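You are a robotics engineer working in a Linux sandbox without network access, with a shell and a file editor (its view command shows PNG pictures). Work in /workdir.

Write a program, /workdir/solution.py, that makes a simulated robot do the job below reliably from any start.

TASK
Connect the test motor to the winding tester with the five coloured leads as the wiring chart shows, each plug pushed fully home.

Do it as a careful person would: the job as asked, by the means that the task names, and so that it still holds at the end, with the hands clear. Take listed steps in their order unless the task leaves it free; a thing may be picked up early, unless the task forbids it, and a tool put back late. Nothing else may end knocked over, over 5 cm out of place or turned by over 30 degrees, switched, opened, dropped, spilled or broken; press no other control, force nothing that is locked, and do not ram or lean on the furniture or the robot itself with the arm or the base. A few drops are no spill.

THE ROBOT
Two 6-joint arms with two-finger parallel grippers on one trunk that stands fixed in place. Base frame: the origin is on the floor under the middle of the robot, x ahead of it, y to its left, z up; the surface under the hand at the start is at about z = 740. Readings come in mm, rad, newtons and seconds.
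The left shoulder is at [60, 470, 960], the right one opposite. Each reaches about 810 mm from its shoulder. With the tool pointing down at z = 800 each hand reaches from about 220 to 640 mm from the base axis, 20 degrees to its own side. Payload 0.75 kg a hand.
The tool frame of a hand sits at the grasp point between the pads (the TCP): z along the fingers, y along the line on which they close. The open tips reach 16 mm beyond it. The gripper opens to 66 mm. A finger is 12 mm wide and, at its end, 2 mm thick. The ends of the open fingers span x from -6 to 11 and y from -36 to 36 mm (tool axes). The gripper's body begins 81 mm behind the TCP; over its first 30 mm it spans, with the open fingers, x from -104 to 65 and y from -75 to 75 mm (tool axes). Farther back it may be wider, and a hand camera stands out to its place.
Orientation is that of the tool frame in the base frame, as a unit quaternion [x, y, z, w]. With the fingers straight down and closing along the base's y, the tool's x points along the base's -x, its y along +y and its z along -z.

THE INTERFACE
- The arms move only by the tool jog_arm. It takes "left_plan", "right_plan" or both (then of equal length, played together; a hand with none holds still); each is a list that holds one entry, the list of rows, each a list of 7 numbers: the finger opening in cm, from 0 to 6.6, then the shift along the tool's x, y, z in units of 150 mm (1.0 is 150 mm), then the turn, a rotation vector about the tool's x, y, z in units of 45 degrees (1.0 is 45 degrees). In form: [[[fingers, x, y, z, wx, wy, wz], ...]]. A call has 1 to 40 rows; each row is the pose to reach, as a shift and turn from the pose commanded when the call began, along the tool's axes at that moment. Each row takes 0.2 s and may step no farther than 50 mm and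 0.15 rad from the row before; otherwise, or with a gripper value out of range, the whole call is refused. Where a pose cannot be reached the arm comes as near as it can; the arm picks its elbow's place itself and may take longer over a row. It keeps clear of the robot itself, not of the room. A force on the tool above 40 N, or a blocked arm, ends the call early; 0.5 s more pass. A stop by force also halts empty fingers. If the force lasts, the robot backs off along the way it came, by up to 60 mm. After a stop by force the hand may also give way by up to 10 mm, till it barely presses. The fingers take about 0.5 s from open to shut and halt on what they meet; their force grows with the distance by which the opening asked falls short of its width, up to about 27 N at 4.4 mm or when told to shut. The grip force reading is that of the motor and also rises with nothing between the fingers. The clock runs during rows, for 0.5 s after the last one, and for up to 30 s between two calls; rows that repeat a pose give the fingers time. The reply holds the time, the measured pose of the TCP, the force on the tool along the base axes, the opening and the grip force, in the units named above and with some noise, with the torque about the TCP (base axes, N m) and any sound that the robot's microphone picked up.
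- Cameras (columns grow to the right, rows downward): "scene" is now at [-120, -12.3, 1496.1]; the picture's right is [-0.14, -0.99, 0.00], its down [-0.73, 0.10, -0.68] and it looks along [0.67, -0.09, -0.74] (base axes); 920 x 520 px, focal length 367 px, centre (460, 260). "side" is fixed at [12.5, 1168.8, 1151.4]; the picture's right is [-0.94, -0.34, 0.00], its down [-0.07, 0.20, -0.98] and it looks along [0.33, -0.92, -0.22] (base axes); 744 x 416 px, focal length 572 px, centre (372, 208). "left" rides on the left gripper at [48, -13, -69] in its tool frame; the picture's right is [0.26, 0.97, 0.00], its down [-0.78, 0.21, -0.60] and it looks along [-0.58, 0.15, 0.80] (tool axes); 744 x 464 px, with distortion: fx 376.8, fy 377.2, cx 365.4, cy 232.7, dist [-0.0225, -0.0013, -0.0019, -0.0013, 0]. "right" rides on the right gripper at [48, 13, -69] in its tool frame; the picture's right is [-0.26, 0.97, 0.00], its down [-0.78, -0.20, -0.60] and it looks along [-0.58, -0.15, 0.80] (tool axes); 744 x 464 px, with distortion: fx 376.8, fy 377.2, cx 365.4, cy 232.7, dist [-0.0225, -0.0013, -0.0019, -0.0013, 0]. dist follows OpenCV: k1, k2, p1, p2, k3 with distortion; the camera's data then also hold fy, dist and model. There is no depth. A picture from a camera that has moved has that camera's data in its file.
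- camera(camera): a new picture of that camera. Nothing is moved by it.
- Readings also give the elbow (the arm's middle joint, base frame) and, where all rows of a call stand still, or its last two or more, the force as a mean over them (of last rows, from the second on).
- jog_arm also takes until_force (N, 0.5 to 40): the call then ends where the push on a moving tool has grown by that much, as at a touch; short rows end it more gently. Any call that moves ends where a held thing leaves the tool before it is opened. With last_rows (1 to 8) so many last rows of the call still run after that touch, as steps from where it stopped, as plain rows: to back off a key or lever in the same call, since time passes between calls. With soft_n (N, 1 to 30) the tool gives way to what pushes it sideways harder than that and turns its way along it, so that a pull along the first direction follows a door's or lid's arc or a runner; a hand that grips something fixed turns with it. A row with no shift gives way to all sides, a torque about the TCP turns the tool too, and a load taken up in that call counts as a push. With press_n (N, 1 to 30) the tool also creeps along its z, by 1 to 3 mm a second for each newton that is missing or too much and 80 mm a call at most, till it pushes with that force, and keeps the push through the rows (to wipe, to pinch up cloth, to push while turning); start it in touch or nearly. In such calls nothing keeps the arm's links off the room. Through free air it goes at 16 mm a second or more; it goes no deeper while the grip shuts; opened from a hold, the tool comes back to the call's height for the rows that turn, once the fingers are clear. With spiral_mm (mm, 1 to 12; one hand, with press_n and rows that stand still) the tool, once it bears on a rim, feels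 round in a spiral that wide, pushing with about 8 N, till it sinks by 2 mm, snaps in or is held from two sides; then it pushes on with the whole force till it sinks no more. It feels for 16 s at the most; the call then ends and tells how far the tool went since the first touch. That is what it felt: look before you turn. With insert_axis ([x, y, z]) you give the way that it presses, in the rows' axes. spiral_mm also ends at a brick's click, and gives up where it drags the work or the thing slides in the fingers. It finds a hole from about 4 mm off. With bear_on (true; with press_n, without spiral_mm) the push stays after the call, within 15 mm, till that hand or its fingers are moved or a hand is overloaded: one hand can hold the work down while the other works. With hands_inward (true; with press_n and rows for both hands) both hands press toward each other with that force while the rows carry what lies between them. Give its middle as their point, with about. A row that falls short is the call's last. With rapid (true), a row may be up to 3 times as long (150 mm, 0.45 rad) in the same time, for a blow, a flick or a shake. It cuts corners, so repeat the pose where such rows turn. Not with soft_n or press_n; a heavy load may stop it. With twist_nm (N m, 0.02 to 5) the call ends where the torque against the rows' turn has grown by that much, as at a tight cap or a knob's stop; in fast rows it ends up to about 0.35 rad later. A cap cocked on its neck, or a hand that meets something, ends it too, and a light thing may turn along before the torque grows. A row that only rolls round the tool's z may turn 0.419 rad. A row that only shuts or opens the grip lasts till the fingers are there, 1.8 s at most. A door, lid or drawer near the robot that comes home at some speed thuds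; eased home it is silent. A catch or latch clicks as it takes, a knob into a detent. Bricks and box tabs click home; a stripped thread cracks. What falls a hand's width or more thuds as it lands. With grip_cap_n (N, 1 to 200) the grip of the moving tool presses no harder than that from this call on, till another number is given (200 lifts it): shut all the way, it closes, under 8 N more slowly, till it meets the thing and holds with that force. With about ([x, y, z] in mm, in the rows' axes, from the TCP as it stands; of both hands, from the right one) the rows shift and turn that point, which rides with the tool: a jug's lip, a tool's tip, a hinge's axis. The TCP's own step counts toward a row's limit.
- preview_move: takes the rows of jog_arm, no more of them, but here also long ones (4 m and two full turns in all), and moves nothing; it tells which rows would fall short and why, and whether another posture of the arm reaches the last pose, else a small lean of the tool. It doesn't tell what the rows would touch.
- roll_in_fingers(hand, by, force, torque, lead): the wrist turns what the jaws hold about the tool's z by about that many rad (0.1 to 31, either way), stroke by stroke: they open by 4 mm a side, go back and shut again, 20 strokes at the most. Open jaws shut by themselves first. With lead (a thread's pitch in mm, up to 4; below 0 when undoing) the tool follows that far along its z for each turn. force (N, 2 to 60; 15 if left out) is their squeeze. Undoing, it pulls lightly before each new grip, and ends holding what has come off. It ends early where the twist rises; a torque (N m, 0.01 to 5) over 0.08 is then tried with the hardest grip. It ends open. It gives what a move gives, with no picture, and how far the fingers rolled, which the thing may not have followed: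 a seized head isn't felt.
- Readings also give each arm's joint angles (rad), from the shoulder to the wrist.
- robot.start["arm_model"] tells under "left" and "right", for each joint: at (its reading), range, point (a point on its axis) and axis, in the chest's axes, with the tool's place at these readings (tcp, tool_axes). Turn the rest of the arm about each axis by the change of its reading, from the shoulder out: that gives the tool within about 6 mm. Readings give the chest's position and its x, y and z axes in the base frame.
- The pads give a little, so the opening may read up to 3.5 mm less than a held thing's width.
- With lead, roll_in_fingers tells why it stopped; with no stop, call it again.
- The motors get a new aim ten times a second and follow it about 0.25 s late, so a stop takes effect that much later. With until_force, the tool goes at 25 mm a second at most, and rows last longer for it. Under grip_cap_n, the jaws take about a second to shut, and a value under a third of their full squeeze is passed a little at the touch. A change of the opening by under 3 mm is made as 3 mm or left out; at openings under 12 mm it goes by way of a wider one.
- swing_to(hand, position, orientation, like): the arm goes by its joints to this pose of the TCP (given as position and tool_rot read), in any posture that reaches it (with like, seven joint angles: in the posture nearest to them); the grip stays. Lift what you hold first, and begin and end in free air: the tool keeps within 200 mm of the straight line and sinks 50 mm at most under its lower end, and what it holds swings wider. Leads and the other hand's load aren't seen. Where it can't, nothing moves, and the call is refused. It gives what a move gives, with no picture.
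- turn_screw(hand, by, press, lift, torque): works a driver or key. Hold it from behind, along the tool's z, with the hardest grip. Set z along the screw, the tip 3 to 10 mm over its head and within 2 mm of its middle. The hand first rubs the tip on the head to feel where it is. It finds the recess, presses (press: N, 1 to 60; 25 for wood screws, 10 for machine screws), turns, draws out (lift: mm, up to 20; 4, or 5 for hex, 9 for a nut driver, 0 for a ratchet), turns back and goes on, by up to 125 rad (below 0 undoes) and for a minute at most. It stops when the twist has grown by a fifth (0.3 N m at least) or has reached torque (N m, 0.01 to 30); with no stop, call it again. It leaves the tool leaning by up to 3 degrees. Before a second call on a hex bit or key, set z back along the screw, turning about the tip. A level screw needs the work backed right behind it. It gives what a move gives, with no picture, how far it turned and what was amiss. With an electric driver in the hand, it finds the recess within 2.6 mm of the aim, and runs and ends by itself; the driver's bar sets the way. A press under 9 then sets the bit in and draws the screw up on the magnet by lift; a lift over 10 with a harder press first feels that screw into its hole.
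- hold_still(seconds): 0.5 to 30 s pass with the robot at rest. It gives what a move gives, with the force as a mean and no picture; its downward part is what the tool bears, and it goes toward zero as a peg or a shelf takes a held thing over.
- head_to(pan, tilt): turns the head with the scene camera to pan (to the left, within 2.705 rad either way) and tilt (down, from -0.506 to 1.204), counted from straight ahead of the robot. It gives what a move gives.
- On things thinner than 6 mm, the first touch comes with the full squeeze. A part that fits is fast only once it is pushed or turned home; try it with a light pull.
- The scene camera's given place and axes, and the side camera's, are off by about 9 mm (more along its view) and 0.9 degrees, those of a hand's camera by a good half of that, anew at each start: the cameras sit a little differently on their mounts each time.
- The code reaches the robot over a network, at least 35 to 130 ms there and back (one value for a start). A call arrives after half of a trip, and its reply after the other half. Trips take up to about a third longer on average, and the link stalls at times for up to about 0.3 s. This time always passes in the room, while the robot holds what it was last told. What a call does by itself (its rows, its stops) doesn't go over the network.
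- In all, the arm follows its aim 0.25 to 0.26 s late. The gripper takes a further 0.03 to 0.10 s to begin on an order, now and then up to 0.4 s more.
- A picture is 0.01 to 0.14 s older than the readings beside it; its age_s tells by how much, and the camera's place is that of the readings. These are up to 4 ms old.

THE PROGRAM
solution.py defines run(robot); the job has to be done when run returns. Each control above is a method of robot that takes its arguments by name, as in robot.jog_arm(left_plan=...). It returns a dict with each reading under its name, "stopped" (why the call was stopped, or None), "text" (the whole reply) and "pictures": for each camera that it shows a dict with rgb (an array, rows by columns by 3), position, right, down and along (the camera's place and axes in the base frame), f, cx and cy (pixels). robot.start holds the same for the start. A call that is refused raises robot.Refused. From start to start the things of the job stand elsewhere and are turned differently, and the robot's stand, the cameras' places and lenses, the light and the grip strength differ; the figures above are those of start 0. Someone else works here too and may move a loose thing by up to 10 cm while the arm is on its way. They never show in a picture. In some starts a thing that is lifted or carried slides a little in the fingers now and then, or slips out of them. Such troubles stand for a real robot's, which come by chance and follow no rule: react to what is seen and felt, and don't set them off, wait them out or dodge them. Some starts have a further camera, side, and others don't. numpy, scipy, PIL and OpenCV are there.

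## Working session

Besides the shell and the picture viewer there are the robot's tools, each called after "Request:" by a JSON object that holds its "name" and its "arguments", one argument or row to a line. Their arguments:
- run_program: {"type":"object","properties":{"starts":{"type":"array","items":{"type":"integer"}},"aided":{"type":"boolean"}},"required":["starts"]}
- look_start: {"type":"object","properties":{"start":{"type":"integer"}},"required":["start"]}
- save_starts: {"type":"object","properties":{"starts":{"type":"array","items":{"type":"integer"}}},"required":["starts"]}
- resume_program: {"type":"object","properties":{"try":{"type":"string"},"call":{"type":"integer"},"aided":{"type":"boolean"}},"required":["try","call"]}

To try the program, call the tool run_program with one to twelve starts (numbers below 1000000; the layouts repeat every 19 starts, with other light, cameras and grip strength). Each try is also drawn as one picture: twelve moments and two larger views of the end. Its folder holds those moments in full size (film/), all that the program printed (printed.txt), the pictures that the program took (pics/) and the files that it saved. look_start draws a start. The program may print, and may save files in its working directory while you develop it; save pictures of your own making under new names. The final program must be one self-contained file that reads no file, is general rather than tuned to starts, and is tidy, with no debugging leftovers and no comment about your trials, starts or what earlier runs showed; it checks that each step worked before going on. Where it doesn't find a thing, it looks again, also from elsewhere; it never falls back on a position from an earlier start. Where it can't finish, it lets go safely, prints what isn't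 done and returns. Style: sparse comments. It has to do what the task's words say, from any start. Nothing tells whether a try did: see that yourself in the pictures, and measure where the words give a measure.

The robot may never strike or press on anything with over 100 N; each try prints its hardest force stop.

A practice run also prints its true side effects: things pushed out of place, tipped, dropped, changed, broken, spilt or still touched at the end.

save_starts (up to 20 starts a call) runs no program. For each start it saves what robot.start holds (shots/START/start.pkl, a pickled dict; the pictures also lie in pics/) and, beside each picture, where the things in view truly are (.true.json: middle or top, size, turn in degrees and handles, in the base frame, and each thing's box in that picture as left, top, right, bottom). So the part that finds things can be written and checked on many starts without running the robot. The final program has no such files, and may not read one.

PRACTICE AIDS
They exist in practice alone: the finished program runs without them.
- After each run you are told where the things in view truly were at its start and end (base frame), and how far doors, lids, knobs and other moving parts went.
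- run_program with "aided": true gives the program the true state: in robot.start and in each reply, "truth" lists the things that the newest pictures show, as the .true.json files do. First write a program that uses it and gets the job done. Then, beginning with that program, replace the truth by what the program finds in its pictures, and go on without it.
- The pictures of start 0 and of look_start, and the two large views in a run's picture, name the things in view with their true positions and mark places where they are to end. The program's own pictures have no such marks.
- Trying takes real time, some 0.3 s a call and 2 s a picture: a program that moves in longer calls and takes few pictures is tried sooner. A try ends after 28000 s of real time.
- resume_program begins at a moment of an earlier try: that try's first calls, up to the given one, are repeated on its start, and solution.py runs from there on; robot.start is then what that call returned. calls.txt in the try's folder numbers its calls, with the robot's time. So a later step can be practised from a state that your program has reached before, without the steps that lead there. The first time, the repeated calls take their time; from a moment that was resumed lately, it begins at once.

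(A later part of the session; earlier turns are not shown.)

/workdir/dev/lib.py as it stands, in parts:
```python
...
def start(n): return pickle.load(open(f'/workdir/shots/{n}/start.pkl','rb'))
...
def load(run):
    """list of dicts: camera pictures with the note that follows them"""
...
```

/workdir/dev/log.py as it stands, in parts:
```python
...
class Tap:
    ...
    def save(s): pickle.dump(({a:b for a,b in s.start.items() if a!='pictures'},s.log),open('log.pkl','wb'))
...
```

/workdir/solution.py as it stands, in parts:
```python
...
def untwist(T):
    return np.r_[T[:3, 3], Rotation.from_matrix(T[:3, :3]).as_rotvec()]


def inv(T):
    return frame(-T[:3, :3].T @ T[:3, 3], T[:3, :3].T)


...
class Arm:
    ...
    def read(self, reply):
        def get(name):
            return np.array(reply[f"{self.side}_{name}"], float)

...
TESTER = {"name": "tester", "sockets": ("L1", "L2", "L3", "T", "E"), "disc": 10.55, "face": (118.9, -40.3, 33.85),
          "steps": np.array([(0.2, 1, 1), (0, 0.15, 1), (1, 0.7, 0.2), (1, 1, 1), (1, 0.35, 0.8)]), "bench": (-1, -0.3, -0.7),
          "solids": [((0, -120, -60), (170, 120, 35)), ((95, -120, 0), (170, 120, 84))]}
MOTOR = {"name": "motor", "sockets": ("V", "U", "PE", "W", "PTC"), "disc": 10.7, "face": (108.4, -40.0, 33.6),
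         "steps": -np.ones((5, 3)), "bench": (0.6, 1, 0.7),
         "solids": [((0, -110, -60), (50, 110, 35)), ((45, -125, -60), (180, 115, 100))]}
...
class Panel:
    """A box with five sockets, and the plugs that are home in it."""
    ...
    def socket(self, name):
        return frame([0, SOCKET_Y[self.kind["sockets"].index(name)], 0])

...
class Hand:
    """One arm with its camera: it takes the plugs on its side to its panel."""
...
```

```bash
cd /workdir && cat src/i_work.py src/z_run.py dev/log.py
```

```text
HOME_DEPTH = 17.0


class Trouble(Exception):
    pass


class Hand:
    """One arm with its camera: it takes the plugs on its side to its panel."""

    def __init__(self, robot, side, panel, panels):
        self.arm = Arm(robot, side)
        self.eye = Eye(self.arm)
        self.sign, self.panel, self.panels = self.arm.sign, panel, panels
        self.lying = {}
        self.held = self.taken_from = None

    def solids(self):
        return [solid for panel in self.panels for solid in panel.solids()]

    def go(self, *poses, **options):
        if not self.arm.move(*poses, **options):
            raise Trouble("the arm was stopped")

    def travel(self, pose):
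        q = posture(self.arm.kin, pose)
        if q is None:
            raise Trouble("a place is out of reach")
        if not self.arm.follow([q]):
            raise Trouble("the arm was stopped")

    def lookout(self, x, y, yaw=90, z=1070):
        return frame([x, self.sign * y, z], attitude(self.sign * np.radians(yaw), LEAN))

    def begin(self):
        pose = self.lookout(370, 400)
        q, like = posture(self.arm.kin, pose), np.zeros(7)
        like[JOINTS] = q
        self.arm.read(self.arm.robot.swing_to(hand=self.arm.side, position=pose[:3, 3].tolist(), like=like.tolist(),
                                              orientation=Rotation.from_matrix(pose[:3, :3]).as_quat().tolist()))
        self.arm.aim = q if self.arm.reply["stopped"] is None else self.arm.q

    def park(self):
        self.arm.opening = 66.0
        self.travel(self.lookout(370, 400))

    def survey(self, wanted):
        """Look over the bench from one place after another, till these plugs have been seen."""
        scores = {}
        self.arm.opening = 66.0
        for count, place in enumerate([(370, 400), (370, 270), (430, 330, 60), (330, 130, 60), (400, 40, 30), (300, 330, 110)]):
            self.travel(self.lookout(*place))
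            shot = self.eye.look()
            mask = veil(shot, self.solids())
            for colour in wanted:
                score, pose = spot_plug(shot, colour, np.array([380, self.sign * (place[1] + 30), LYING]), 230, mask)
                note(self, "survey", colour=colour, score=score, plug=pose)  #dev
                if score > scores.get(colour, 0.5):
                    scores[colour], self.lying[colour] = score, pose
            if count and all(scores.get(colour, 0) > 0.7 for colour in wanted):
                break

    def sight(self, colour, plug, reach):
        """The lying plug's pose near where it was, and the picture."""
        shot = self.eye.look()
        score, pose = spot_plug(shot, colour, middle(plug), reach, veil(shot, self.solids()))
        fits = [fit_lying(shot, colour, start) for start in [pose] * (score > 0.35) + [plug] * (reach < 50)]
        fit = max((f for f in fits if tinted(shot, colour, f.pose) > 0.45), key=lambda f: f.count, default=None)
        note(self, "sight", colour=colour, score=score, plug=plug, fit=fit)  #dev
        if fit is None or fit.share < 0.3:
            self.lying.pop(colour, None)
            raise Trouble(f"the {colour} plug is not where it was")
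        self.lying[colour] = level(shot.pose @ fit.pose)
        return self.lying[colour], shot

    def inspect(self, colour):
        """Hover over a plug and see how it lies."""
        if colour not in self.lying:
            self.survey([colour])
        if colour not in self.lying:
            raise Trouble(f"the {colour} plug is nowhere to be seen")
        plug = self.lying[colour]
        for _ in range(3):
            yaw = np.clip(self.sign * heading(plug) if abs(wrap(heading(plug) - self.sign)) < 1.6 else 1.2, 0.3, 1.9)
            over = yawed([*middle(plug)[:2], LYING + 125], self.sign * yaw)
            self.arm.opening = 66.0
            self.travel(over @ frame([-28, 0, 0], attitude(0, LEAN)))
            before, (plug, shot) = plug, self.sight(colour, plug, 130)
            if np.linalg.norm(middle(plug) - middle(before)) < 25:
                break
        return plug, Ground(shot, colour, plug)

    def can_take(self, plug, grasp, margin):
        points = apply(plug, grasp.points)
        return (clearance(points, self.solids()) > margin
                and all(posture(self.arm.kin, grasp.at(plug, z)) is not None for z in (0, 110)))

    def plan_shift(self, plug, ground):
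        """An upright grasp and a place nearby from which the plug can then be taken firmly."""
        opening, offset = ground.straddle()
        lift = 4.0 if min(ground.room()) < 13 else 0.5
        grasps = [Grasp(min(opening, 24), offset * (roll == 0), np.radians(lean), np.radians(roll), yaw, lift * (roll == 0))
                  for yaw in (0, np.pi) for roll in (0, 14, -14, 27, -27) for lean in (8, 0, -12)]
        for margin in (12, 5, 1):
            grasps_here = [grasp for grasp in grasps if self.can_take(plug, grasp, margin)]
            for place in ground.places(self.sign)[:400] if grasps_here else []:
                if self.can_take(place, FIRM, 12):
                    for grasp in grasps_here:
                        if self.can_take(place, grasp, margin):
                            return grasp, place
        raise Trouble("there is no room to take a plug")

    def take(self, colour, plug, grasp):
        arm = self.arm
        arm.opening = 50.0
        self.travel(grasp.at(plug, 110))
        for height, opening in ((36, 50.0), (18, 36.0)):
            arm.opening = opening
            self.go(grasp.at(plug, height))
            plug, _ = self.sight(colour, plug, 30)
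        arm.grip(grasp.opening)
        for height in (2.0, -0.3, -0.8):
            self.go(grasp.at(plug, height), pace=10)
            miss = apply(inv(plug), arm.pose[:3, 3]) - grasp.pose[:3, 3]
            note(self, "down", miss=miss)  #dev
            if miss[2] < 0.8 or arm.force[2] > 7:
                break
        if miss[2] > 5 or abs(miss[1]) > 4:
            raise Trouble(f"something kept the fingers from the {colour} plug")
        arm.grip(0.0)
        self.taken_from = plug, grasp
        self.held = inv(arm.pose) @ plug
        self.held[1, 3] -= apply(self.held, [-16, 0, 0])[1]
        self.go(grasp.at(plug, 25), pace=12)
        self.feel(colour, self.eye.look(), 3)

    def feel(self, colour, shot, slack):
        """Check that the plug is still in the fingers, and see how it sits there."""
        if self.arm.gap < 9:
            note(self, "lost", colour=colour)  #dev
            self.held = None
            raise Trouble(f"the {colour} plug is not in the fingers")
        guess = inv(self.eye.mount) @ self.held
        fit = fit_held(shot, colour, guess, slack)
        if fit.share < 0.6 and slack < 3:
            fit = max(fit, fit_held(shot, colour, guess, 3), key=lambda f: f.share)
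        note(self, "feel", colour=colour, fit=fit, guess=guess)  #dev
        if fit.share < 0.3 or self.arm.gap > 16.5:
            raise Trouble(f"the {colour} plug sits badly in the fingers")
        self.held = self.eye.mount @ fit.pose

    def lay(self, colour, place, grasp):
        self.go(grasp.at(place, 25))
        self.go(grasp.at(place, 1), pace=12)
        self.arm.grip(grasp.opening)
        self.held, self.lying[colour] = None, place
        self.go(grasp.at(place, 30), grasp.at(place, 110), pace=25)

    def fetch(self, colour):
        """Take a plug firmly; one that lies awkwardly is first laid in a better place."""
        for shifts in range(4):
            plug, ground = self.inspect(colour)
            grasp = Grasp(*ground.straddle())
            note(self, "ground", room=ground.room(), gap_to=clearance(apply(plug, grasp.points), self.solids()))  #dev
            if (min(ground.room()) >= 13 or shifts > 1) and self.can_take(plug, grasp, 6):
                self.take(colour, plug, grasp)
                return self.go(grasp.at(plug @ frame([-25, 0, 0]), 135))
            grasp, place = self.plan_shift(plug, ground)
            note(self, "shift", plug=plug, place=place, grasp=grasp.pose)  #dev
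            self.take(colour, plug, grasp)
            self.lay(colour, place, grasp)
        raise Trouble(f"the {colour} plug could not be laid clear")

    def aimed(self, socket, roll, tip, rise=0.0):
        """The tool pose that holds the plug on a socket's axis with its tip that deep."""
        held = FIRM.pose @ (inv(FIRM.pose) if self.held is None else self.held)
        x = held[:3, 0]
        y = unit(np.cross([0, 0, 1], x))
        return socket @ turn([roll, 0, 0]) @ frame([tip - PIN, 0, rise]) @ inv(frame(held[:3, 3], np.c_[x, y, np.cross(x, y)])) @ FIRM.pose

    def choose_roll(self, socket):
        """The roll about a socket's axis that suits the arm best."""
        options = []
        for roll in self.sign * np.radians(np.arange(-45, 31, 5)):
            pose = self.aimed(socket, roll, PIN)
            q = posture(self.arm.kin, pose)
            if q is not None and posture(self.arm.kin, self.aimed(socket, roll, -35, 120)) is not None:
                near = clearance(apply(pose, hull(24)), self.panel.plugs())
                options.append(((roll / 0.5) ** 2 + 7 * max(0, 0.5 - q[4]) + 14 * max(0, q[1] - 1.05) + max(0, 3 - near), roll))
        if not options:
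            raise Trouble("a socket is out of reach")
        return min(options)[1]

    def view_panel(self, name, reach):
        """Look down on the panel from above a socket, and find it anew."""
        panel = self.panel
        roll = self.choose_roll(panel.pose @ panel.socket(name))
        self.travel(self.aimed(panel.pose @ panel.socket(name), roll, -35, 120))
        shot = self.eye.look()
        fit = panel.track(shot, panel.pose, 7, self.in_hand()) if reach < 20 else None
        if fit is None or fit.share < 0.55:
            score, pose = spot_panel(shot, panel.kind, panel.pose, (45, 45, 0.12), 1.0)
            fit = panel.track(shot, pose, 7, self.in_hand()) if score > 0.4 else None
        note(self, "view", fit=fit, roll=roll, panel=panel.pose)  #dev
        if fit is None or fit.share < 0.45:
            raise Trouble(f"the {panel.name} is not where it was")
        panel.pose = shot.pose @ fit.pose
        return shot, roll

    def in_hand(self):
        if self.held is None:
            return []
        plug = self.arm.pose @ self.held
        return [(plug, (-BODY, -8, -8), (0.5, 8, 8)), (plug, (0, -2.6, -2.6), (PIN + 0.5, 2.6, 2.6))]


class Insertion:
    """Brings the plug in a hand into a socket, by the hand's camera."""

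    def __init__(self, hand, colour, name):
        self.hand, self.arm, self.colour, self.name = hand, hand.arm, colour, name
        self.offset = hand.panel.socket(name)
        self.bias = np.zeros(3)

    def look(self, slack=3):
        hand = self.hand
        shot = hand.eye.look()
        hand.feel(self.colour, shot, 1)
        fit = hand.panel.track(shot, self.panel, slack, hand.in_hand())
        if fit.share > 0.35:
            self.panel = shot.pose @ fit.pose
        self.tip = apply(inv(self.panel @ self.offset) @ self.arm.pose @ hand.held, [PIN, 0, 0])
        note(hand, "aim", fit=fit, tip=self.tip, panel=self.panel, name=self.name)  #dev
        return fit.share > 0.35

    def goal(self, tip, rise=0.0):
        return self.hand.aimed(self.panel @ self.offset @ frame(self.bias), self.roll, tip, rise)

    def check_grip(self):
        shift = untwist(FIRM.pose @ self.hand.held)
        axis = (FIRM.pose @ self.hand.held)[:3, 0]
        if not -6 < shift[0] < 7 or abs(axis[2]) > 0.2 or apply(FIRM.pose @ self.hand.held, [-16, 0, 0])[2] < -3.5:
            raise Trouble(f"the {self.colour} plug has slid in the fingers")

    def approach(self):
        shot, self.roll = self.hand.view_panel(self.name, 0)
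        self.panel = self.hand.panel.pose
        self.hand.feel(self.colour, shot, 3)
        self.check_grip()
        for tip, rise in ((-20, 45), (-12, 0)):
            self.hand.go(self.goal(tip, rise))
            if not self.look(6):
                raise Trouble(f"socket {self.name} cannot be seen")
        self.check_grip()

    def align(self):
        """Creep up to the socket till the tip is on its axis."""
        for k in range(12):
            self.hand.go(self.goal(-7 if self.tip[0] > -2.2 else min(self.tip[0] + 3.5, -1.8) if self.tip[0] > -9 else -6.5), pace=10)
            self.look()
            if self.tip[0] > -3.6 and np.linalg.norm((self.tip - self.bias)[1:]) < 0.6 + 0.07 * k:
                return

    def press(self, tip, force):
        """Aim the tip that deep, with the joints wound up for that force along the axis."""
        arm, axis = self.arm, self.panel[:3, 0]
        q = arm.kin.solve(self.goal(tip), arm.q)[0]
        pose, J = arm.kin.jacobian(q)
        way = np.linalg.lstsq(J, np.r_[axis, 0, 0, 0], rcond=None)[0] * (1 if force >= 0 else -1)
        torque = J.T @ np.r_[axis, np.cross(pose[:3, :3] @ self.hand.held[:3, 3], axis)] * force
        aim = q + arm.sag + DEAD_BAND * np.tanh(8 * way / np.abs(way).max()) + torque / STIFFNESS
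        rows = arm.steps(arm.aim, aim, 12)
        done = arm.send(rows + rows[-1:])
        note(self.hand, "press", force=force, lag=np.linalg.norm(arm.kin.pose(arm.aim)[:3, 3] - arm.pose[:3, 3]))  #dev
        return done

    def push(self):
        """Push step by step, harder where the plug stalls; True once it is home."""
        force, depth, seated = 0.0, self.tip[0], 0
        while force < 22:
            if not self.press(depth + (1.3 if depth < 2 else 2.0), force):
                return False
            self.look()
            seated = seated + 1 if self.tip[0] > HOME_DEPTH - 0.7 else 0
            if seated > 1 and self.tip[0] > HOME_DEPTH:
                return True
            if self.tip[0] < depth + (0.5 if depth < 2 else 1.0):
                force += 1.5 if depth < 2 else 2.0
            depth = max(depth, self.tip[0])
            if depth < 2.5 and force > 5:
                return False
        return False

    def run(self):
        hand = self.hand
        self.approach()
        for k in range(6):
            self.bias = apply(turn([self.roll, 0, 0]), [0, 0, (0, 0, 1.1, -1.1, 2, -2)[k]])
            self.align()
            unloaded = self.panel
            home = self.push()
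            self.panel = unloaded
            hand.go(self.goal(self.tip[0]), pace=15)
            if home:
                break
            hand.go(self.goal(-9), pace=8)
            self.look(6)
            self.check_grip()
        else:
            raise Trouble(f"the {self.colour} plug did not go into {self.name}")
        self.arm.grip(24.0)
        clear = [self.goal(PIN - 3, 25), self.goal(-5, 60)]
        hand.held, hand.panel.home[self.colour] = None, self.name
        del hand.lying[self.colour]
        hand.go(*clear, pace=15)
        self.arm.opening = 66.0
        hand.view_panel(self.name, 0)
CHART = {"red": ("L1", "U"), "yellow": ("L2", "V"), "blue": ("L3", "W"), "black": ("T", "PTC"), "green": ("E", "PE")}


def run(robot):
    robot = Tap(robot)  #dev
    panels = [Panel(TESTER), Panel(MOTOR)]
    hands = [Hand(robot, side, panel, panels) for side, panel in zip(("left", "right"), panels)]
    robot.hands = hands  #dev
    try:
        for hand in hands:
            hand.begin()
        scene = Shot(robot.camera(camera="scene")["pictures"]["scene"])
        for hand in hands:
            score, hand.panel.pose = spot_panel(scene, hand.panel.kind, frame([540, hand.sign * 140, SOCKET_HEIGHT]), (90, 200, 0.42), 3)
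        for hand in hands:
            hand.survey(list(CHART))
            hand.view_panel(hand.panel.kind["sockets"][2], 45)
            hand.park()
        order = sorted(CHART, key=lambda c: -sum(h.lying[c][0, 3] if c in h.lying else 0 for h in hands))
        for colour in order:
            for hand, name in zip(hands, CHART[colour]):
                hand.fetch(colour)
                Insertion(hand, colour, name).run()
                hand.park()
    finally:
        robot.save()  #dev
import pickle, time
def say(*a):
    with open('notes.txt','a') as f: print(*a,file=f)
np.set_printoptions(precision=1, suppress=True, linewidth=200)
class Tap:
    def __init__(s,robot): s.r=robot; s.start=robot.start; s.Refused=robot.Refused; s.log=[]; s.n=0; s.truth=None; s.heard=None; s.hands=[]
    def __getattr__(s,name):
        f=getattr(s.r,name)
        def g(**k):
            o=f(**k); s.n+=1
            if 'truth' in o and name=='camera': s.truth=o['truth']
            if o.get('heard') or o.get('stopped'): say(s.n,'   !!',o.get('heard'),o.get('stopped'))
            s.log.append((name,s.n,k,{a:b for a,b in o.items() if a not in('pictures','text')},{c:{a:b for a,b in p.items() if a!='rgb'} for c,p in o.get('pictures',{}).items()}))
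            return o
        return g
    def note(s,tag,**k): s.log.append(('note',s.n,tag,k))
    def save(s): pickle.dump(({a:b for a,b in s.start.items() if a!='pictures'},s.log),open('log.pkl','wb'))
def state(h):
    A=h.arm
    return dict(side=A.side,q=A.q,aim=A.aim,pose=A.pose,gap=A.gap,opening=A.opening,sag=A.sag.copy(),mount=h.eye.mount,held=h.held,lying=dict(h.lying),ppose=h.panel.pose,home=dict(h.panel.home))
def note(h,tag,**k):
    R=h.arm.robot; out=[]
    for a,b in list(k.items()):
        if isinstance(b,Fit): k[a]=dict(pose=b.pose,share=b.share,count=b.count); out.append('%.2f/%d'%(b.share,b.count))
        elif isinstance(b,np.ndarray) and b.shape==(4,4):
            if a not in('guess','panel') or tag=='view': out.append('%s %s %.0f'%(a,b[:3,3].round(),np.degrees(heading(b))))
        elif isinstance(b,float): out.append('%s %.2f'%(a,b))
        else: out.append(str(np.round(b,1)) if isinstance(b,(list,np.ndarray)) else str(b))
    if tag=='feel' and k['fit']:
        H=FIRM.pose@h.eye.mount@k['fit']['pose']; d=untwist(H); out.append('%s %s gap %.1f'%(d[:3],np.degrees(d[3:]).round(),h.arm.gap))
    if tag in('down','press'): out.append('F %s'%h.arm.force.round())
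    say(R.n,h.arm.side[0],tag,*out)
    R.note(tag,**{**state(h),**k},all=[state(x) for x in R.hands])
```

```bash
cd /workdir && cat dev/lib.py dev/show.py dev/brief.py dev/res.py; ls runs; df -h /workdir /tmp; du -sh runs; ls runs/015_start0; grep -n "press\|!!\| aim " runs/015_start0/notes.txt | tail -120
```

```text
import sys,glob
sys.path.insert(0,'/workdir/dev')
from tools import *
from am import ARM_MODEL
def note(*a,**k): pass
for f in sorted(glob.glob('/workdir/src/[a-z]_*.py')): exec(open(f).read())
def rz(a): return Rot.from_rotvec([0,0,a]).as_matrix()
def ry(a): return Rot.from_rotvec([0,a,0]).as_matrix()
def rx(a): return Rot.from_rotvec([a,0,0]).as_matrix()
def flip(h,p,r=0):
    h,p,r=np.radians([h,p,r]); return rz(h)@rx(r)@ry(-p)@np.diag([1.,-1,-1])
KIN={s:Kinematics(ARM_MODEL[s],frame([0,0,960])) for s in('left','right')}
def start(n): return pickle.load(open(f'/workdir/shots/{n}/start.pkl','rb'))
def truths(n):
    out={}
    for f in glob.glob(f'/workdir/shots/{n}/pics/*.true.json'):
        d=json.load(open(f)); d=d if isinstance(d,list) else d.get('things',d)
        for t in d:
            c=t.get('centre'); 
            if c is not None: out[(t['name'],tuple(np.round(c,-1)))]=t
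    return list(out.values())
def load(run):
    """list of dicts: camera pictures with the note that follows them"""
    st,L=pickle.load(open(f'/workdir/runs/{run}/log.pkl','rb'))
    files=[f for f in sorted(glob.glob(f'/workdir/runs/{run}/pics/*.png'),key=lambda f:int(f.split('/')[-1].split('_')[0])) if not f.split('/')[-1].startswith('000_')]
    out=[]; last=st
    for k,e in enumerate(L):
        if e[0]=='camera':
            cam=e[2]['camera']; d=dict(e[4][cam]); f=files[len(out)]; assert f.endswith(cam+'.png'),(f,cam)
            d.update(file=f,cam=cam,truth=e[3].get('truth'),reading=last,n=e[1])
            if k+1<len(L) and L[k+1][0]=='note': d.update(tag=L[k+1][2],**L[k+1][3])
            out.append(d)
        elif e[0]!='note': last=e[3]
    return st,L,out
def rgb(d): return cv2.imread(d['file'])[...,::-1]
def shot_of(d): return Shot(dict(d,rgb=rgb(d)))
class FakeArm:
    def __init__(s,side): s.side=side; s.sign=1 if side=='left' else -1
def hand_shots(run):
    st,L,P=load(run); eyes={s:Eye(FakeArm(s)) for s in('left','right')}
    for p in P:
        if p['cam'] in eyes:
            e=eyes[p['cam']]; r=p['reading']; c=p['cam']
            e.arm.pose=p.get('pose',frame(r[c+'_position'],Rot.from_quat(r[c+'_tool_rot']).as_matrix())); e.arm.gap=r[c+'_finger_gap']
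            yield p,e,e.adopt(dict(p,rgb=rgb(p)))
def runs_of(*pre): return sorted([f.split('/')[-1] for q in pre for f in glob.glob(f'/workdir/runs/{q}_start*')],key=lambda s:int(s.split('start')[1]))
def bgr(shot,g=0.7): return np.ascontiguousarray((255*(np.clip(shot.image[...,::-1],0,255)/255)**g).astype(np.uint8))
def draw_fit(im,shot,fit,s=1,o=(0,0)):
    uv=shot.project(apply(fit.pose,fit.points))
    for p,g in zip(uv,fit.good):
        cv2.circle(im,tuple(np.round(((p-o+.5)*s-.5)*16).astype(int)),14,(0,255,255) if g else (0,0,255),-1,cv2.LINE_AA,4)
    return im
def zoom(shot,c,w,h,s,fit=None,g=0.7):
    x=int(np.clip(c[0]-w//2,0,shot.width-w)); y=int(np.clip(c[1]-h//2,0,shot.height-h))
    im=cv2.resize(bgr(shot,g)[y:y+h,x:x+w],None,fx=s,fy=s,interpolation=cv2.INTER_CUBIC)
    for f in (fit if isinstance(fit,list) else [fit]):
        if f is not None and hasattr(f,'points'): draw_fit(im,shot,f,s,(x,y))
    return im

def shot_at(run,n,_c={}):
    """hand shot of call n with the notes made on it"""
    if run not in _c: _c[run]=pickle.load(open(f'/workdir/runs/{run}/log.pkl','rb'))
    st,L=_c[run]
    cams=[e for e in L if e[0]=='camera']; k=[e[1] for e in cams].index(n); cam=cams[k][2]['camera']
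    files=[f for f in sorted(glob.glob(f'/workdir/runs/{run}/pics/*.png'),key=lambda f:int(f.split('/')[-1].split('_')[0])) if not f.split('/')[-1].startswith('000_')]
    d=dict(cams[k][4][cam],rgb=cv2.imread(files[k])[...,::-1]); N={e[2]:e[3] for e in L if e[0]=='note' and e[1]==n}; N['truth']=cams[k][3].get('truth')
    if cam=='scene' or len(N)<2: return Shot(d),N
    s=[v for t,v in N.items() if t!='truth'][0]; e=Eye(FakeArm(cam)); e.arm.pose,e.arm.gap,e.mount,e.share=s['pose'],s['gap'],s['mount'],1
    return e.adopt(d),N
def overlay(sh,N,kind=None):
    im=bgr(sh,.8)
    for tag,v in N.items():
        if tag!='truth' and v.get('fit'):
            m=plug_edges(v['colour']) if tag in('sight','feel','check') else panel_edges(TESTER if v['side']=='left' else MOTOR)
            P=m(inv(v['fit']['pose'])[:3,3])[0]
            for p in sh.project(apply(v['fit']['pose'],P)): cv2.circle(im,tuple(np.round(p*16).astype(int)),10,(0,255,255),-1,cv2.LINE_AA,4)
    return im
"""python dev/show.py RUN cols scale n n n ..."""
from lib import *
run,cols,scale=sys.argv[1],int(sys.argv[2]),float(sys.argv[3]); ims=[]
for n in sys.argv[4:]:
    r=run
    if ':' in n: r,n=n.split(':')
    sh,N=shot_at(r,int(n)); ims.append(cv2.resize(overlay(sh,N),None,fx=scale,fy=scale,interpolation=cv2.INTER_AREA if scale<1 else cv2.INTER_CUBIC))
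montage(ims,cols,'/workdir/view/a.png',sys.argv[4:])
import sys,re,glob
for pat in sys.argv[1:]:
  for run in sorted(glob.glob(f'/workdir/runs/{pat}*'),key=lambda s:int(s.split('start')[-1])):
    print('==',run.split('/')[-1]); line=''; F=None
    for l in open(run+'/notes.txt'):
        w=l.split(); tag=w[2] if w[1] in 'lr' else '!!'
        if tag in('survey','view','sight'):
            if tag=='sight' and 'None' in l: line+=' MISS@'+w[0]
            if tag=='view' and ('None' in l or float(w[3].split('/')[0])<0.55): line+=' VIEW'+w[3]+'@'+w[0]
            if tag=='sight': col=w[3]
            continue
        if tag=='ground':
            if line and not line.endswith('shifted'): print(line); line=''
            if not line: line=f'{w[0]} {w[1]} {col}'
            line+=' room'+re.sub(r'\s+',' ',l[l.index('['):l.index(']')+1]); F=None; n=0; first=True
        elif tag=='shift': line+=' shift'; shifting=True
        elif tag=='down': d=re.sub(r'\s+',' ',l[l.index('['):]).strip()
        elif tag=='feel':
            if first:
                v=[float(x) for x in re.findall(r'-?\d+\.?\d*',l[l.index('['):])]; first=False
                line+=' shifted' if line.endswith('shift') else ' held z%.1f p%.0f g%.1f'%(v[2],v[4],v[6])
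        elif tag=='aim': tip=re.sub(r'\s+',' ',l[l.index('['):l.index(']')+1]); n+=1
        elif tag=='press':
            f=float(w[4])
            if F is None or (f<F and f==0): line+=f' |{n} {tip}'; n=0
            F=f; lag=float(w[6])
        elif tag=='!!': line+=' SNAP F%.0f lag%.0f n%d'%(F,lag,n) if 'snap None' in l and F is not None else ' <%s@%s>'%(' '.join(w[2:]),w[0])
        else: line+=' <'+l.strip()+'>'
    print(line); print(open(run+'/printed.txt').read()[-300:].strip())
"""build a resume probe: python dev/res.py RUN CALL probe.py"""
import sys,base64,glob
sys.path.insert(0,'/workdir/dev')
from lib import *
run,call,probe=sys.argv[1],int(sys.argv[2]),sys.argv[3]
st,L=pickle.load(open(f'/workdir/runs/{run}/log.pkl','rb'))
notes={}
for e in L:
    if e[0]=='note' and e[1]<=call and 'side' in e[3]: notes[e[3]['side']]=e[3]
blob=base64.b64encode(pickle.dumps((st['arm_model'],notes))).decode()
s=''.join(open(f).read() for f in sorted(glob.glob('/workdir/src/[a-y]_*.py')))+open('/workdir/dev/log.py').read()
s+=f'''import base64
MODEL,NOTES=pickle.loads(base64.b64decode("{blob}"))
def resumed(robot,side):
    if 'arm_model' not in robot.start: robot.start.update(robot.hold_still(seconds=0.5),arm_model=MODEL)
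    A=Arm(robot,side); N=NOTES[side]; A.aim=N['aim']; A.sag=N['sag']; A.opening=0 if A.gap<20 else A.gap
    E=Eye(A); E.mount,E.share=N['mount'],1
    return A,E,N
'''+open(probe).read()
open('/workdir/solution.py','w').write(s)
002_start0
003_start0
004_start0
005_start0
005_start4
005_start9
006_start0
007_start0
008_start0
009_start0
009_start4
010_start1
010_start10
010_start2
010_start3
010_start5
010_start6
010_start7
010_start8
010_start9
011_start0
012_start0
013_start0
014_start0
015_start0
Filesystem      Size  Used Avail Use% Mounted on
/dev/vda        252G  2.2G   79G   3% /
/dev/vda        252G  2.2G   79G   3% /
706M	runs
calls.txt
film
film.png
log.pkl
notes.txt
pics
printed.txt
solution.py
345:341 r aim 0.76/160 [17.7 -0.1  0.2] W
357:365 l aim 0.94/146 [-17.4   2.6  44.1] L1
359:367 l aim 0.95/103 [-9.8 -0.4 -0.8] L1
361:369 l aim 0.94/129 [-6.7 -0.8 -0.3] L1
363:371 l aim 0.91/125 [-2.7 -0.8  0.2] L1
365:373 l aim 0.91/127 [-1.8 -0.  -0.1] L1
366:374 l press force 0.00 lag 9.74 F [-1.  0.  1.]
368:375 l aim 0.91/126 [ 0.2 -0.4  0.7] L1
369:376 l press force 0.00 lag 10.90 F [-3.  2.  1.]
371:377 l aim 0.90/127 [ 1.1 -0.5 -0.1] L1
372:378 l press force 0.00 lag 11.42 F [-3.  2.  0.]
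374:379 l aim 0.91/125 [ 1.2 -0.5 -0.3] L1
375:380 l press force 1.50 lag 12.88 F [-3.  1. -0.]
377:381 l aim 0.90/131 [ 2.6 -0.1 -0.9] L1
378:382 l press force 1.50 lag 13.70 F [-5.  2.  1.]
380:383 l aim 0.88/119 [ 4.2 -0.2 -1.1] L1
381:384 l press force 1.50 lag 14.40 F [-6.  3.  2.]
383:385 l aim 0.88/122 [ 4.8 -0.2 -1. ] L1
384:386 l press force 3.50 lag 17.52 F [-8.  2.  4.]
386:387 l aim 0.87/117 [ 5.5 -0.2 -1.1] L1
387:388 l press force 5.50 lag 21.31 F [-11.   3.   5.]
389:389 l aim 0.89/124 [ 6.  -0.3 -1.3] L1
390:390 l press force 7.50 lag 22.66 F [-4. -2. -4.]
392:391 l aim 0.86/115 [10.2 -0.1 -0.8] L1
393:392 l press force 7.50 lag 25.47 F [-12.   2.   2.]
395:393 l aim 0.88/123 [10.9 -0.1 -0.7] L1
396:394 l press force 9.50 lag 29.88 F [-16.   2.   5.]
398:395 l aim 0.88/126 [10.9 -0.1 -0.6] L1
399:396 l press force 11.50 lag 33.39 F [-18.   1.   4.]
401:397 l aim 0.91/132 [11.9 -0.1 -0.6] L1
402:398 l press force 13.50 lag 38.27 F [-20.   1.   5.]
404:399 l aim 0.88/127 [12.2 -0.2 -0.6] L1
405:400 l press force 15.50 lag 42.76 F [-22.   2.   5.]
407:401 l aim 0.91/126 [12.7 -0.1 -0.6] L1
408:402 l press force 17.50 lag 47.05 F [-23.   1.   2.]
410:403 l aim 0.90/125 [13.2 -0.1 -0.5] L1
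411:404    !! snap None
412:404 l press force 19.50 lag 48.12 F [-17.  -2.  -1.]
414:405 l aim 0.86/93 [19.  -0.   0.4] L1
415:406 l press force 19.50 lag 51.34 F [-25.  -1.   3.]
417:407 l aim 0.88/111 [19.1  0.   0.4] L1
430:433 r aim 0.70/128 [-18.9  -5.8  44.4] U
432:435 r aim 0.64/69 [-12.8  -1.5  -1.5] U
434:437 r aim 0.69/94 [-7.8  0.6 -1.6] U
436:439 r aim 0.69/100 [-4.8  0.8 -0.3] U
438:441 r aim 0.72/111 [-2.4  0.1 -0. ] U
439:442 r press force 0.00 lag 12.02 F [-3. -3.  1.]
441:443 r aim 0.72/113 [-1.7  0.6  0.1] U
442:444 r press force 0.00 lag 12.00 F [-3. -3.  1.]
444:445 r aim 0.74/120 [-0.7  0.3  0.1] U
445:446 r press force 0.00 lag 13.18 F [-3. -2.  1.]
447:447 r aim 0.74/119 [-0.4  0.6 -1.6] U
448:448 r press force 1.50 lag 12.78 F [-1. -2.  1.]
450:449 r aim 0.75/129 [ 3.5 -0.2 -0.2] U
451:450 r press force 1.50 lag 14.78 F [-5. -4.  2.]
453:451 r aim 0.76/134 [ 4.8 -0.  -0.1] U
454:452 r press force 1.50 lag 15.50 F [-7. -3.  4.]
456:453 r aim 0.78/137 [ 5.4  0.  -0.3] U
457:454 r press force 3.50 lag 17.96 F [-4. -1.  0.]
459:455 r aim 0.80/145 [ 8.5  0.  -0.2] U
460:456 r press force 3.50 lag 18.77 F [-6. -2.  1.]
462:457 r aim 0.81/143 [11.1 -0.   0. ] U
463:458 r press force 3.50 lag 19.62 F [-10.  -4.   3.]
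465:459 r aim 0.82/152 [11.9  0.1 -0.3] U
466:460 r press force 5.50 lag 24.97 F [-11.  -4.   4.]
468:461 r aim 0.82/146 [12.5  0.  -0.1] U
469:462 r press force 7.50 lag 30.69 F [-14.  -2.   4.]
471:463 r aim 0.81/150 [12.9  0.  -0.2] U
472:464 r press force 9.50 lag 36.07 F [-14.   0.   2.]
474:465 r aim 0.79/148 [13.6  0.1 -0.2] U
475:466 r press force 11.50 lag 42.05 F [-16.  -2.   3.]
477:467 r aim 0.79/145 [13.8  0.1 -0.2] U
478:468    !! snap None
479:468 r press force 13.50 lag 44.87 F [-14.  -1.   1.]
481:469 r aim 0.76/125 [17.7  0.1 -0. ] U
482:470 r press force 13.50 lag 48.13 F [-22.  -4.   5.]
484:471 r aim 0.76/130 [17.7  0.1 -0.1] U
496:495 l aim 1.00/75 [-17.8  -0.4  42.8] E
498:497 l aim 1.00/47 [-10.6  -0.7   0.5] E
500:499 l aim 1.00/54 [-7.5 -1.8 -0.4] E
502:501 l aim 0.97/62 [-3.6 -0.5  0.1] E
503:502 l press force 0.00 lag 13.76 F [-4.  5. -0.]
505:503 l aim 0.98/64 [-3.4  0.2 -1.8] E
506:504 l press force 1.50 lag 14.93 F [-2.  1.  1.]
508:505 l aim 0.93/63 [ 0.1  1.5 -1.5] E
509:506 l press force 1.50 lag 17.00 F [-4.  4.  1.]
511:507 l aim 0.97/69 [ 0.4  1.1 -1.5] E
512:508 l press force 3.00 lag 20.53 F [-4.  3.  0.]
514:509 l aim 0.91/68 [ 1.9 -0.1 -1.3] E
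515:510 l press force 3.00 lag 20.52 F [-4.  2.  1.]
517:511 l aim 0.89/68 [ 3.7 -0.2 -1.4] E
518:512 l press force 3.00 lag 21.44 F [-7.  4.  1.]
520:513 l aim 0.89/73 [ 4.8 -0.3 -1.7] E
521:514 l press force 3.00 lag 22.20 F [-8.  3.  2.]
523:515 l aim 0.91/70 [ 6.4 -0.1 -0.8] E
524:516 l press force 3.00 lag 22.07 F [-7.  2.  1.]
526:517 l aim 0.90/72 [ 6.4 -0.  -0.6] E
527:518 l press force 5.00 lag 26.94 F [-6.  1.  1.]
529:519 l aim 0.86/73 [ 8.9  0.1 -0.8] E
530:520 l press force 5.00 lag 27.81 F [-9.  2.  1.]
532:521 l aim 0.91/81 [10.9  0.1 -0.9] E
533:522 l press force 5.00 lag 29.26 F [-9.  2.  1.]
535:523 l aim 0.89/77 [11.4  0.  -1. ] E
536:524 l press force 7.00 lag 37.10 F [-11.   2.   2.]
538:525 l aim 0.89/76 [11.7 -0.1 -1.2] E
539:526 l press force 9.00 lag 44.82 F [-14.   2.   3.]
541:527 l aim 0.86/75 [12.2 -0.1 -1.1] E
542:528 l press force 11.00 lag 52.89 F [-15.  -1.   3.]
544:529 l aim 0.89/79 [12.5 -0.  -0.9] E
545:530 l press force 13.00 lag 61.00 F [-16.   0.   2.]
547:531 l aim 0.90/80 [12.7 -0.1 -0.9] E
548:532 l press force 15.00 lag 68.79 F [-17.  -0.   1.]
550:533 l aim 0.89/77 [13.2 -0.1 -0.7] E
551:534 l press force 17.00 lag 77.41 F [-20.  -1.   2.]
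553:535 l aim 0.85/74 [13.4 -0.1 -1. ] E
554:536 l press force 19.00 lag 85.31 F [-20.  -3.   1.]
556:537 l aim 0.89/76 [13.9 -0.1 -0.8] E
557:538    !! snap stopped in row 2 (left hand): the arm was blocked; the commanded pose is now the measured one
558:538 l press force 21.00 lag 0.00 F [ 0. -1.  0.]
560:541 l aim 0.93/55 [16.5  0.6 11.3] E
```

View /workdir/start0/pics/000_scene.png

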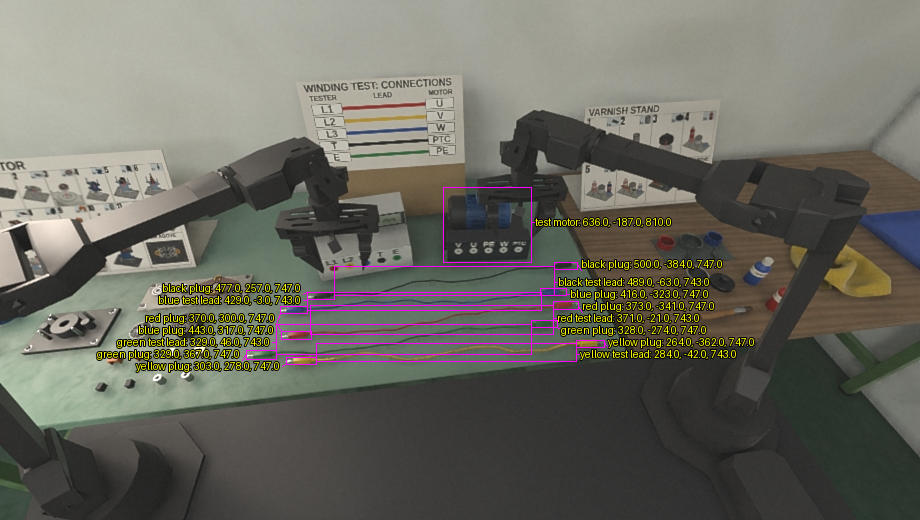

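```bash
cd /workdir && cat > dev/res.py <<'EOF'
"""build a resume probe: python dev/res.py RUN CALL probe.py   (probe defines probe(robot,hands,N))"""
import sys,base64,glob
sys.path.insert(0,'/workdir/dev')
from lib import *
run,call,probe=sys.argv[1],int(sys.argv[2]),sys.argv[3]
st,L=pickle.load(open(f'/workdir/runs/{run}/log.pkl','rb'))
notes={}
for e in L:
    if e[0]=='note' and e[1]<=call and 'all' in e[3]: notes[e[2]]=e[3]; notes['last']=e[3]; at=e[1]
print('state of call',at)
blob=base64.b64encode(pickle.dumps((st['arm_model'],notes))).decode()
s='\n\n'.join(open(f).read() for f in sorted(glob.glob('/workdir/src/[a-z]_*.py')))+open('/workdir/dev/log.py').read()
s+=f'''import base64
MODEL,NOTES=pickle.loads(base64.b64decode("{blob}"))
def run(robot):
    robot=Tap(robot); robot.start=dict(robot.start); robot.start.update(robot.hold_still(seconds=0.5),arm_model=MODEL)
    panels=[Panel(TESTER),Panel(MOTOR)]
    hands=robot.hands=[Hand(robot,side,panel,panels) for side,panel in zip(("left","right"),panels)]
    for h,S in zip(hands,NOTES['last']['all']):
        A=h.arm; A.aim,A.sag,A.opening=S['aim'],S['sag'],S['opening']; h.eye.mount,h.eye.share=S['mount'],1
        h.held,h.lying,h.panel.pose,h.panel.home=S['held'],S['lying'],S['ppose'],S['home']
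    try: probe(robot,hands,NOTES)
    finally: robot.save()
'''+open(probe).read()
open('/workdir/solution.py','w').write(s)
EOF
cat > dev/a1.py <<'EOF'
from lib import *
np.set_printoptions(precision=1,suppress=True,linewidth=200)
st,L=pickle.load(open(f'/workdir/runs/{sys.argv[1]}/log.pkl','rb'))
last=None
for e in L:
    if e[0]=='jog_arm': last=e
    if e[0]=='note' and e[2]=='press': F=e[3]['force']
    if e[0]=='note' and e[2]=='aim' and e[3]['tip'][0]>float(sys.argv[2]):
        v=e[3]; P=Panel(TESTER if v['side']=='left' else MOTOR); S=v['panel']@P.socket(v['name'])
        X=inv(S)@v['pose']@v['held']; r=last[3]; s=v['side']
        f=np.array(r.get(s+'_mean force',r[s+'_wrist_force'])); t=np.array(r[s+'_wrist_torque'])
        print(e[1],v['name'],'F',F,v['tip'],'face',X[:3,3],'tilt yz',np.degrees(X[1:3,0]),'f',S[:3,:3].T@f,'t',(S[:3,:3].T@t*100).round(),'panel',np.degrees(untwist(v['panel'])[3:]),v['panel'][:3,3],r.get('heard') or '')
EOF
cd dev && python a1.py 015_start0 11; grep -n "view" ../runs/015_start0/notes.txt | tail -3
```

```text
87 T F 8.0 [11.3  0.  -0.3] face [-6.7  0.1 -0. ] tilt yz [-0.3 -0.7] f [-8.4  1.9 -1.1] t [ 0. 14. -4.] panel [-0.3 -1.5  5.7] [537.9 134.7 782.4] 
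89 T F 8.0 [12.5  0.  -0.6] face [-5.5  0.  -0.4] tilt yz [-0.  -0.7] f [-11.3   2.    1.7] t [-0. 17. -5.] panel [-0.3 -1.5  5.6] [538.  134.7 782.5] 
91 T F 8.0 [12.6 -0.  -0.9] face [-5.4 -0.  -0.5] tilt yz [-0.  -1.1] f [-12.8   3.3   1. ] t [-0. 10. -2.] panel [-0.3 -1.5  5.7] [538.  134.7 782.5] 
93 T F 10.0 [13.3 -0.1 -1. ] face [-4.7 -0.2 -0.7] tilt yz [ 0.5 -0.9] f [-12.   -0.1  -0.7] t [ 7. 28.  3.] panel [-0.3 -1.5  5.7] [537.9 134.5 782.3] 
95 T F 12.0 [13.7 -0.1 -1.1] face [-4.3 -0.2 -0.9] tilt yz [ 0.3 -0.7] f [-17.5   3.    2.3] t [ 1. 27. -2.] panel [-0.3 -1.5  5.6] [538.1 134.6 782.3] 
97 T F 14.0 [13.7 -0.1 -1.1] face [-4.3 -0.2 -0.9] tilt yz [ 0.4 -0.7] f [-17.8   0.9   3.1] t [ 7. 26. 11.] panel [-0.3 -1.5  5.7] [538.  134.6 782.2] 
99 T F 16.0 [18.7  0.   0.3] face [0.7 0.2 0.5] tilt yz [-0.4 -0.7] f [-14.3  -1.   -1.5] t [  1.  32. -11.] panel [-0.3 -1.4  5.6] [538.  134.9 782.2] snap
101 T F 16.0 [18.7  0.   0.3] face [0.7 0.1 0.6] tilt yz [-0.3 -0.9] f [-21.    2.7   2.2] t [ 1. 19. -3.] panel [-0.3 -1.4  5.6] [538.1 134.9 782.1] 
193 PTC F 5.5 [11.7 -0.1  0.4] face [-6.3 -0.   0.2] tilt yz [-0.3  0.6] f [-10.   -2.2   2.7] t [ 4.  0. -5.] panel [-2.2  0.1 -2.5] [ 543.2 -178.1  776.5] 
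195 PTC F 7.5 [12.5 -0.1  0.5] face [-5.5 -0.1  0.5] tilt yz [ 0. -0.] f [-12.2  -0.7   2.6] t [ 3. -2.  1.] panel [-2.2  0.1 -2.4] [ 542.9 -178.   776.4] 
197 PTC F 9.5 [12.8 -0.1  0.5] face [-5.2 -0.1  0.5] tilt yz [0.1 0.1] f [-14.7  -3.5   2.8] t [ 2. -3. -1.] panel [-2.2  0.1 -2.4] [ 542.9 -178.   776.4] 
199 PTC F 11.5 [13.2 -0.1  0.4] face [-4.8 -0.1  0.4] tilt yz [-0.  0.] f [-15.2  -3.    3.6] t [-6. -5. -5.] panel [-2.2  0.1 -2.5] [ 543.1 -178.3  776.3] 
201 PTC F 13.5 [16.7 -0.1  0.5] face [-1.3 -0.1  0.4] tilt yz [-0.   0.2] f [-11.7   0.3  -0.1] t [ 4. 15. -0.] panel [-2.3  0.2 -2.6] [ 542.8 -178.3  776.3] snap
203 PTC F 13.5 [17.7  0.   0.3] face [-0.3  0.   0.2] tilt yz [0.1 0.1] f [-17.7  -1.6   2.4] t [ 3. -3.  3.] panel [-2.3  0.2 -2.5] [ 542.9 -178.3  776.3] 
263 L3 F 7.5 [11.8  0.  -0.2] face [-6.2  0.  -0.2] tilt yz [-0.1 -0.1] f [-9.4  2.1  0.5] t [ 1.  7. -2.] panel [-0.3 -1.3  5.5] [537.4 134.3 782.3] 
265 L3 F 9.5 [12.6  0.  -0.3] face [-5.4  0.1 -0.2] tilt yz [-0.1 -0.3] f [-12.6   2.8   1.4] t [-2. 15. -1.] panel [-0.2 -1.3  5.5] [537.4 134.2 782.2] 
267 L3 F 11.5 [12.9  0.  -0.3] face [-5.1  0.1 -0.2] tilt yz [-0.3 -0.4] f [-15.    4.    1.1] t [-0.  9. -1.] panel [-0.3 -1.3  5.6] [537.6 134.4 782.2] 
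269 L3 F 13.5 [13.3  0.  -0.4] face [-4.7  0.1 -0.2] tilt yz [-0.2 -0.4] f [-15.4   1.6   0.9] t [-0. 21. -4.] panel [-0.3 -1.3  5.6] [537.4 134.6 782.1] 
271 L3 F 15.5 [19.  -0.   0.1] face [1.  0.1 0.1] tilt yz [-0.5  0.1] f [-10.4  -1.7  -3.6] t [  2.  27. -10.] panel [-0.3 -1.3  5.5] [537.3 134.6 782.3] snap
273 L3 F 15.5 [19.   0.   0.2] face [1.  0.1 0.3] tilt yz [-0.4 -0.1] f [-17.    1.    0.4] t [ 3. 12. -9.] panel [-0.3 -1.3  5.5] [537.6 134.5 782.2] 
329 W F 4.0 [11.4 -0.   0.1] face [-6.6  0.1  0.1] tilt yz [-0.3  0.1] f [-8.2 -2.4  1.9] t [ 1. -4. -0.] panel [-2.5 -0.1 -2.5] [ 544.4 -177.8  777.8] 
331 W F 6.0 [12.3 -0.   0.3] face [-5.7 -0.   0.2] tilt yz [-0.   0.4] f [-12.8  -4.2   3.8] t [-1. -5. -6.] panel [-2.4 -0.1 -2.6] [ 544.7 -177.9  777.9] 
333 W F 8.0 [12.8 -0.   0.1] face [-5.2  0.1  0.1] tilt yz [-0.3  0.1] f [-14.4  -4.    3.6] t [ 1. -6. -4.] panel [-2.5 -0.  -2.5] [ 544.5 -177.9  777.9] 
335 W F 10.0 [13.2 -0.   0.2] face [-4.8 -0.   0.2] tilt yz [ 0.1 -0.2] f [-16.3  -2.9   3.8] t [ 0. -7. -4.] panel [-2.5  0.  -2.5] [ 544.3 -178.1  777.7] 
337 W F 12.0 [13.6 -0.   0.2] face [-4.4 -0.1  0.3] tilt yz [ 0.1 -0.3] f [-17.   -1.8   2.5] t [3. 7. 7.] panel [-2.5 -0.  -2.5] [ 544.3 -178.1  777.8] 
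339 W F 14.0 [17.  -0.1  0.4] face [-1.  -0.1  0.3] tilt yz [0.2 0.4] f [-10.6   0.7  -1.5] t [ 3. 25.  9.] panel [-2.5  0.  -2.5] [ 544.2 -178.   777.6] snap
341 W F 14.0 [17.7 -0.1  0.2] face [-0.3 -0.1  0.2] tilt yz [-0.  -0.1] f [-18.1  -2.7   2.6] t [-2. -5.  2.] panel [-2.6  0.1 -2.5] [ 544.3 -178.2  777.6] 
397 L1 F 11.5 [11.9 -0.1 -0.6] face [-6.1 -0.2 -0.6] tilt yz [0.2 0.1] f [-17.8   3.    4.5] t [-0.  9.  3.] panel [-0.4 -1.   5.3] [536.  133.2 782.3] 
399 L1 F 13.5 [12.2 -0.2 -0.6] face [-5.8 -0.1 -0.5] tilt yz [-0.1 -0.1] f [-19.3   3.2   5.1] t [ 4.  5. 12.] panel [-0.3 -1.   5.3] [536.1 133.4 782.2] 
401 L1 F 15.5 [12.7 -0.1 -0.6] face [-5.3 -0.1 -0.6] tilt yz [-0. -0.] f [-21.9   3.5   5. ] t [ 8. 12.  7.] panel [-0.3 -1.   5.3] [535.9 133.3 782.1] 
403 L1 F 17.5 [13.2 -0.1 -0.5] face [-4.8 -0.1 -0.5] tilt yz [0.1 0. ] f [-22.9   3.4   2.6] t [ 4. 15.  3.] panel [-0.4 -1.   5.3] [535.9 133.4 782.3] 
405 L1 F 19.5 [19.  -0.   0.4] face [1.  0.1 0.4] tilt yz [-0.5 -0.1] f [-17.1  -0.7  -1. ] t [ 3. 29. -1.] panel [-0.3 -1.   5.3] [535.7 133.5 782.1] snap
407 L1 F 19.5 [19.1  0.   0.4] face [1.1 0.1 0.5] tilt yz [-0.2 -0.4] f [-24.7   1.6   3.7] t [ 7. 26.  3.] panel [-0.4 -1.   5.2] [536.1 133.6 782. ] 
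457 U F 3.5 [11.1 -0.   0. ] face [-6.9  0.1 -0.1] tilt yz [-0.3  0.5] f [-6.4 -2.4  1.1] t [7. 0. 3.] panel [-2.7 -0.2 -2.7] [ 547.2 -178.3  781.6] 
459 U F 3.5 [11.9  0.1 -0.3] face [-6.1  0.2 -0.2] tilt yz [-0.3 -0.2] f [-10.   -4.8   2.5] t [ 2. -5. -3.] panel [-2.8 -0.2 -2.6] [ 547.5 -178.2  781.8] 
461 U F 5.5 [12.5  0.  -0.1] face [-5.5  0.1 -0. ] tilt yz [-0.2 -0.2] f [-11.   -4.4   4.1] t [ -3.  -5. -11.] panel [-2.8 -0.1 -2.7] [ 547.3 -178.5  781.8] 
463 U F 7.5 [12.9  0.  -0.2] face [-5.1  0.2 -0. ] tilt yz [-0.5 -0.4] f [-13.9  -3.1   3.8] t [ 4. -4. -4.] panel [-2.7 -0.1 -2.6] [ 547.4 -178.5  781.6] 
465 U F 9.5 [13.6  0.1 -0.2] face [-4.4  0.2 -0.1] tilt yz [-0.3 -0.3] f [-13.7  -0.7   2.1] t [ -3.  13. -14.] panel [-2.6 -0.1 -2.5] [ 547.5 -178.4  781.3] 
467 U F 11.5 [13.8  0.1 -0.2] face [-4.2  0.2 -0.2] tilt yz [-0.3 -0.1] f [-16.3  -3.1   2.8] t [ -9.   5. -18.] panel [-2.6 -0.1 -2.6] [ 547.5 -178.3  781.5] 
469 U F 13.5 [17.7  0.1 -0. ] face [-0.3  0.  -0.1] tilt yz [0.1 0.3] f [-14.4  -1.9   0.6] t [1. 7. 6.] panel [-2.5 -0.1 -2.6] [ 547.4 -178.5  781.5] snap
471 U F 13.5 [17.7  0.1 -0.1] face [-0.3  0.1 -0.1] tilt yz [0.  0.1] f [-21.7  -5.    4.4] t [ 2. -6. -6.] panel [-2.4 -0.  -2.6] [ 547.5 -178.5  781.3] 
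523 E F 5.0 [11.4  0.  -1. ] face [-6.6 -0.  -0.9] tilt yz [ 0.1 -0.3] f [-8.5  2.4  1.7] t [8. 4. 7.] panel [-0.3 -1.7  5.7] [538.4 134.7 782.2] 
525 E F 7.0 [11.7 -0.1 -1.2] face [-6.3 -0.1 -1. ] tilt yz [-0.  -0.5] f [-10.4   3.2   2.6] t [ 7. 11.  8.] panel [-0.5 -1.7  5.7] [538.2 134.9 782.1] 
527 E F 9.0 [12.2 -0.1 -1.1] face [-5.8 -0.1 -0.9] tilt yz [ 0.1 -0.6] f [-13.3   3.6   3. ] t [-1. 10. 10.] panel [-0.4 -1.7  5.7] [538.2 134.9 782.1] 
529 E F 11.0 [12.5 -0.  -0.9] face [-5.5 -0.1 -0.8] tilt yz [ 0.2 -0.4] f [-14.6   0.7   3.5] t [ 4. 19. 18.] panel [-0.4 -1.7  5.7] [538.2 134.8 782.3] 
531 E F 13.0 [12.7 -0.1 -0.9] face [-5.3 -0.1 -0.8] tilt yz [ 0.1 -0.3] f [-15.9   1.8   3. ] t [ 7. 13. 20.] panel [-0.3 -1.7  5.7] [538.3 134.9 782.4] 
533 E F 15.0 [13.2 -0.1 -0.7] face [-4.8 -0.1 -0.7] tilt yz [ 0.1 -0.1] f [-16.6   1.2   1.6] t [ 9. 25. 11.] panel [-0.3 -1.7  5.7] [538.3 135.2 782.1] 
535 E F 17.0 [13.4 -0.1 -1. ] face [-4.6 -0.1 -0.9] tilt yz [ 0.1 -0.5] f [-19.7   0.6   3.1] t [ 9. 17. 14.] panel [-0.3 -1.7  5.8] [538.3 135.2 782.1] 
537 E F 19.0 [13.9 -0.1 -0.8] face [-4.1 -0.1 -0.8] tilt yz [0.2 0.1] f [-19.8  -0.9   1.3] t [ 7. 30.  8.] panel [-0.4 -1.6  5.8] [538.3 135.3 782.2] 
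541 E F 21.0 [16.5  0.6 11.3] face [-1.4  1.2  9.4] tilt yz [-2.1  6. ] f [ 18.  -15.9 -11.3] t [-17. -11. -23.] panel [-0.7 -1.8  5.5] [538.1 134.3 782.2] 
427:431 r view 0.71/153 roll -0.00 panel [ 545. -182.  778.] -3
485:476 r view 0.69/135 roll -0.00 panel [ 548. -182.  783.] -3
493:493 l view 0.94/121 roll 0.00 panel [540. 134. 784.] 6
```

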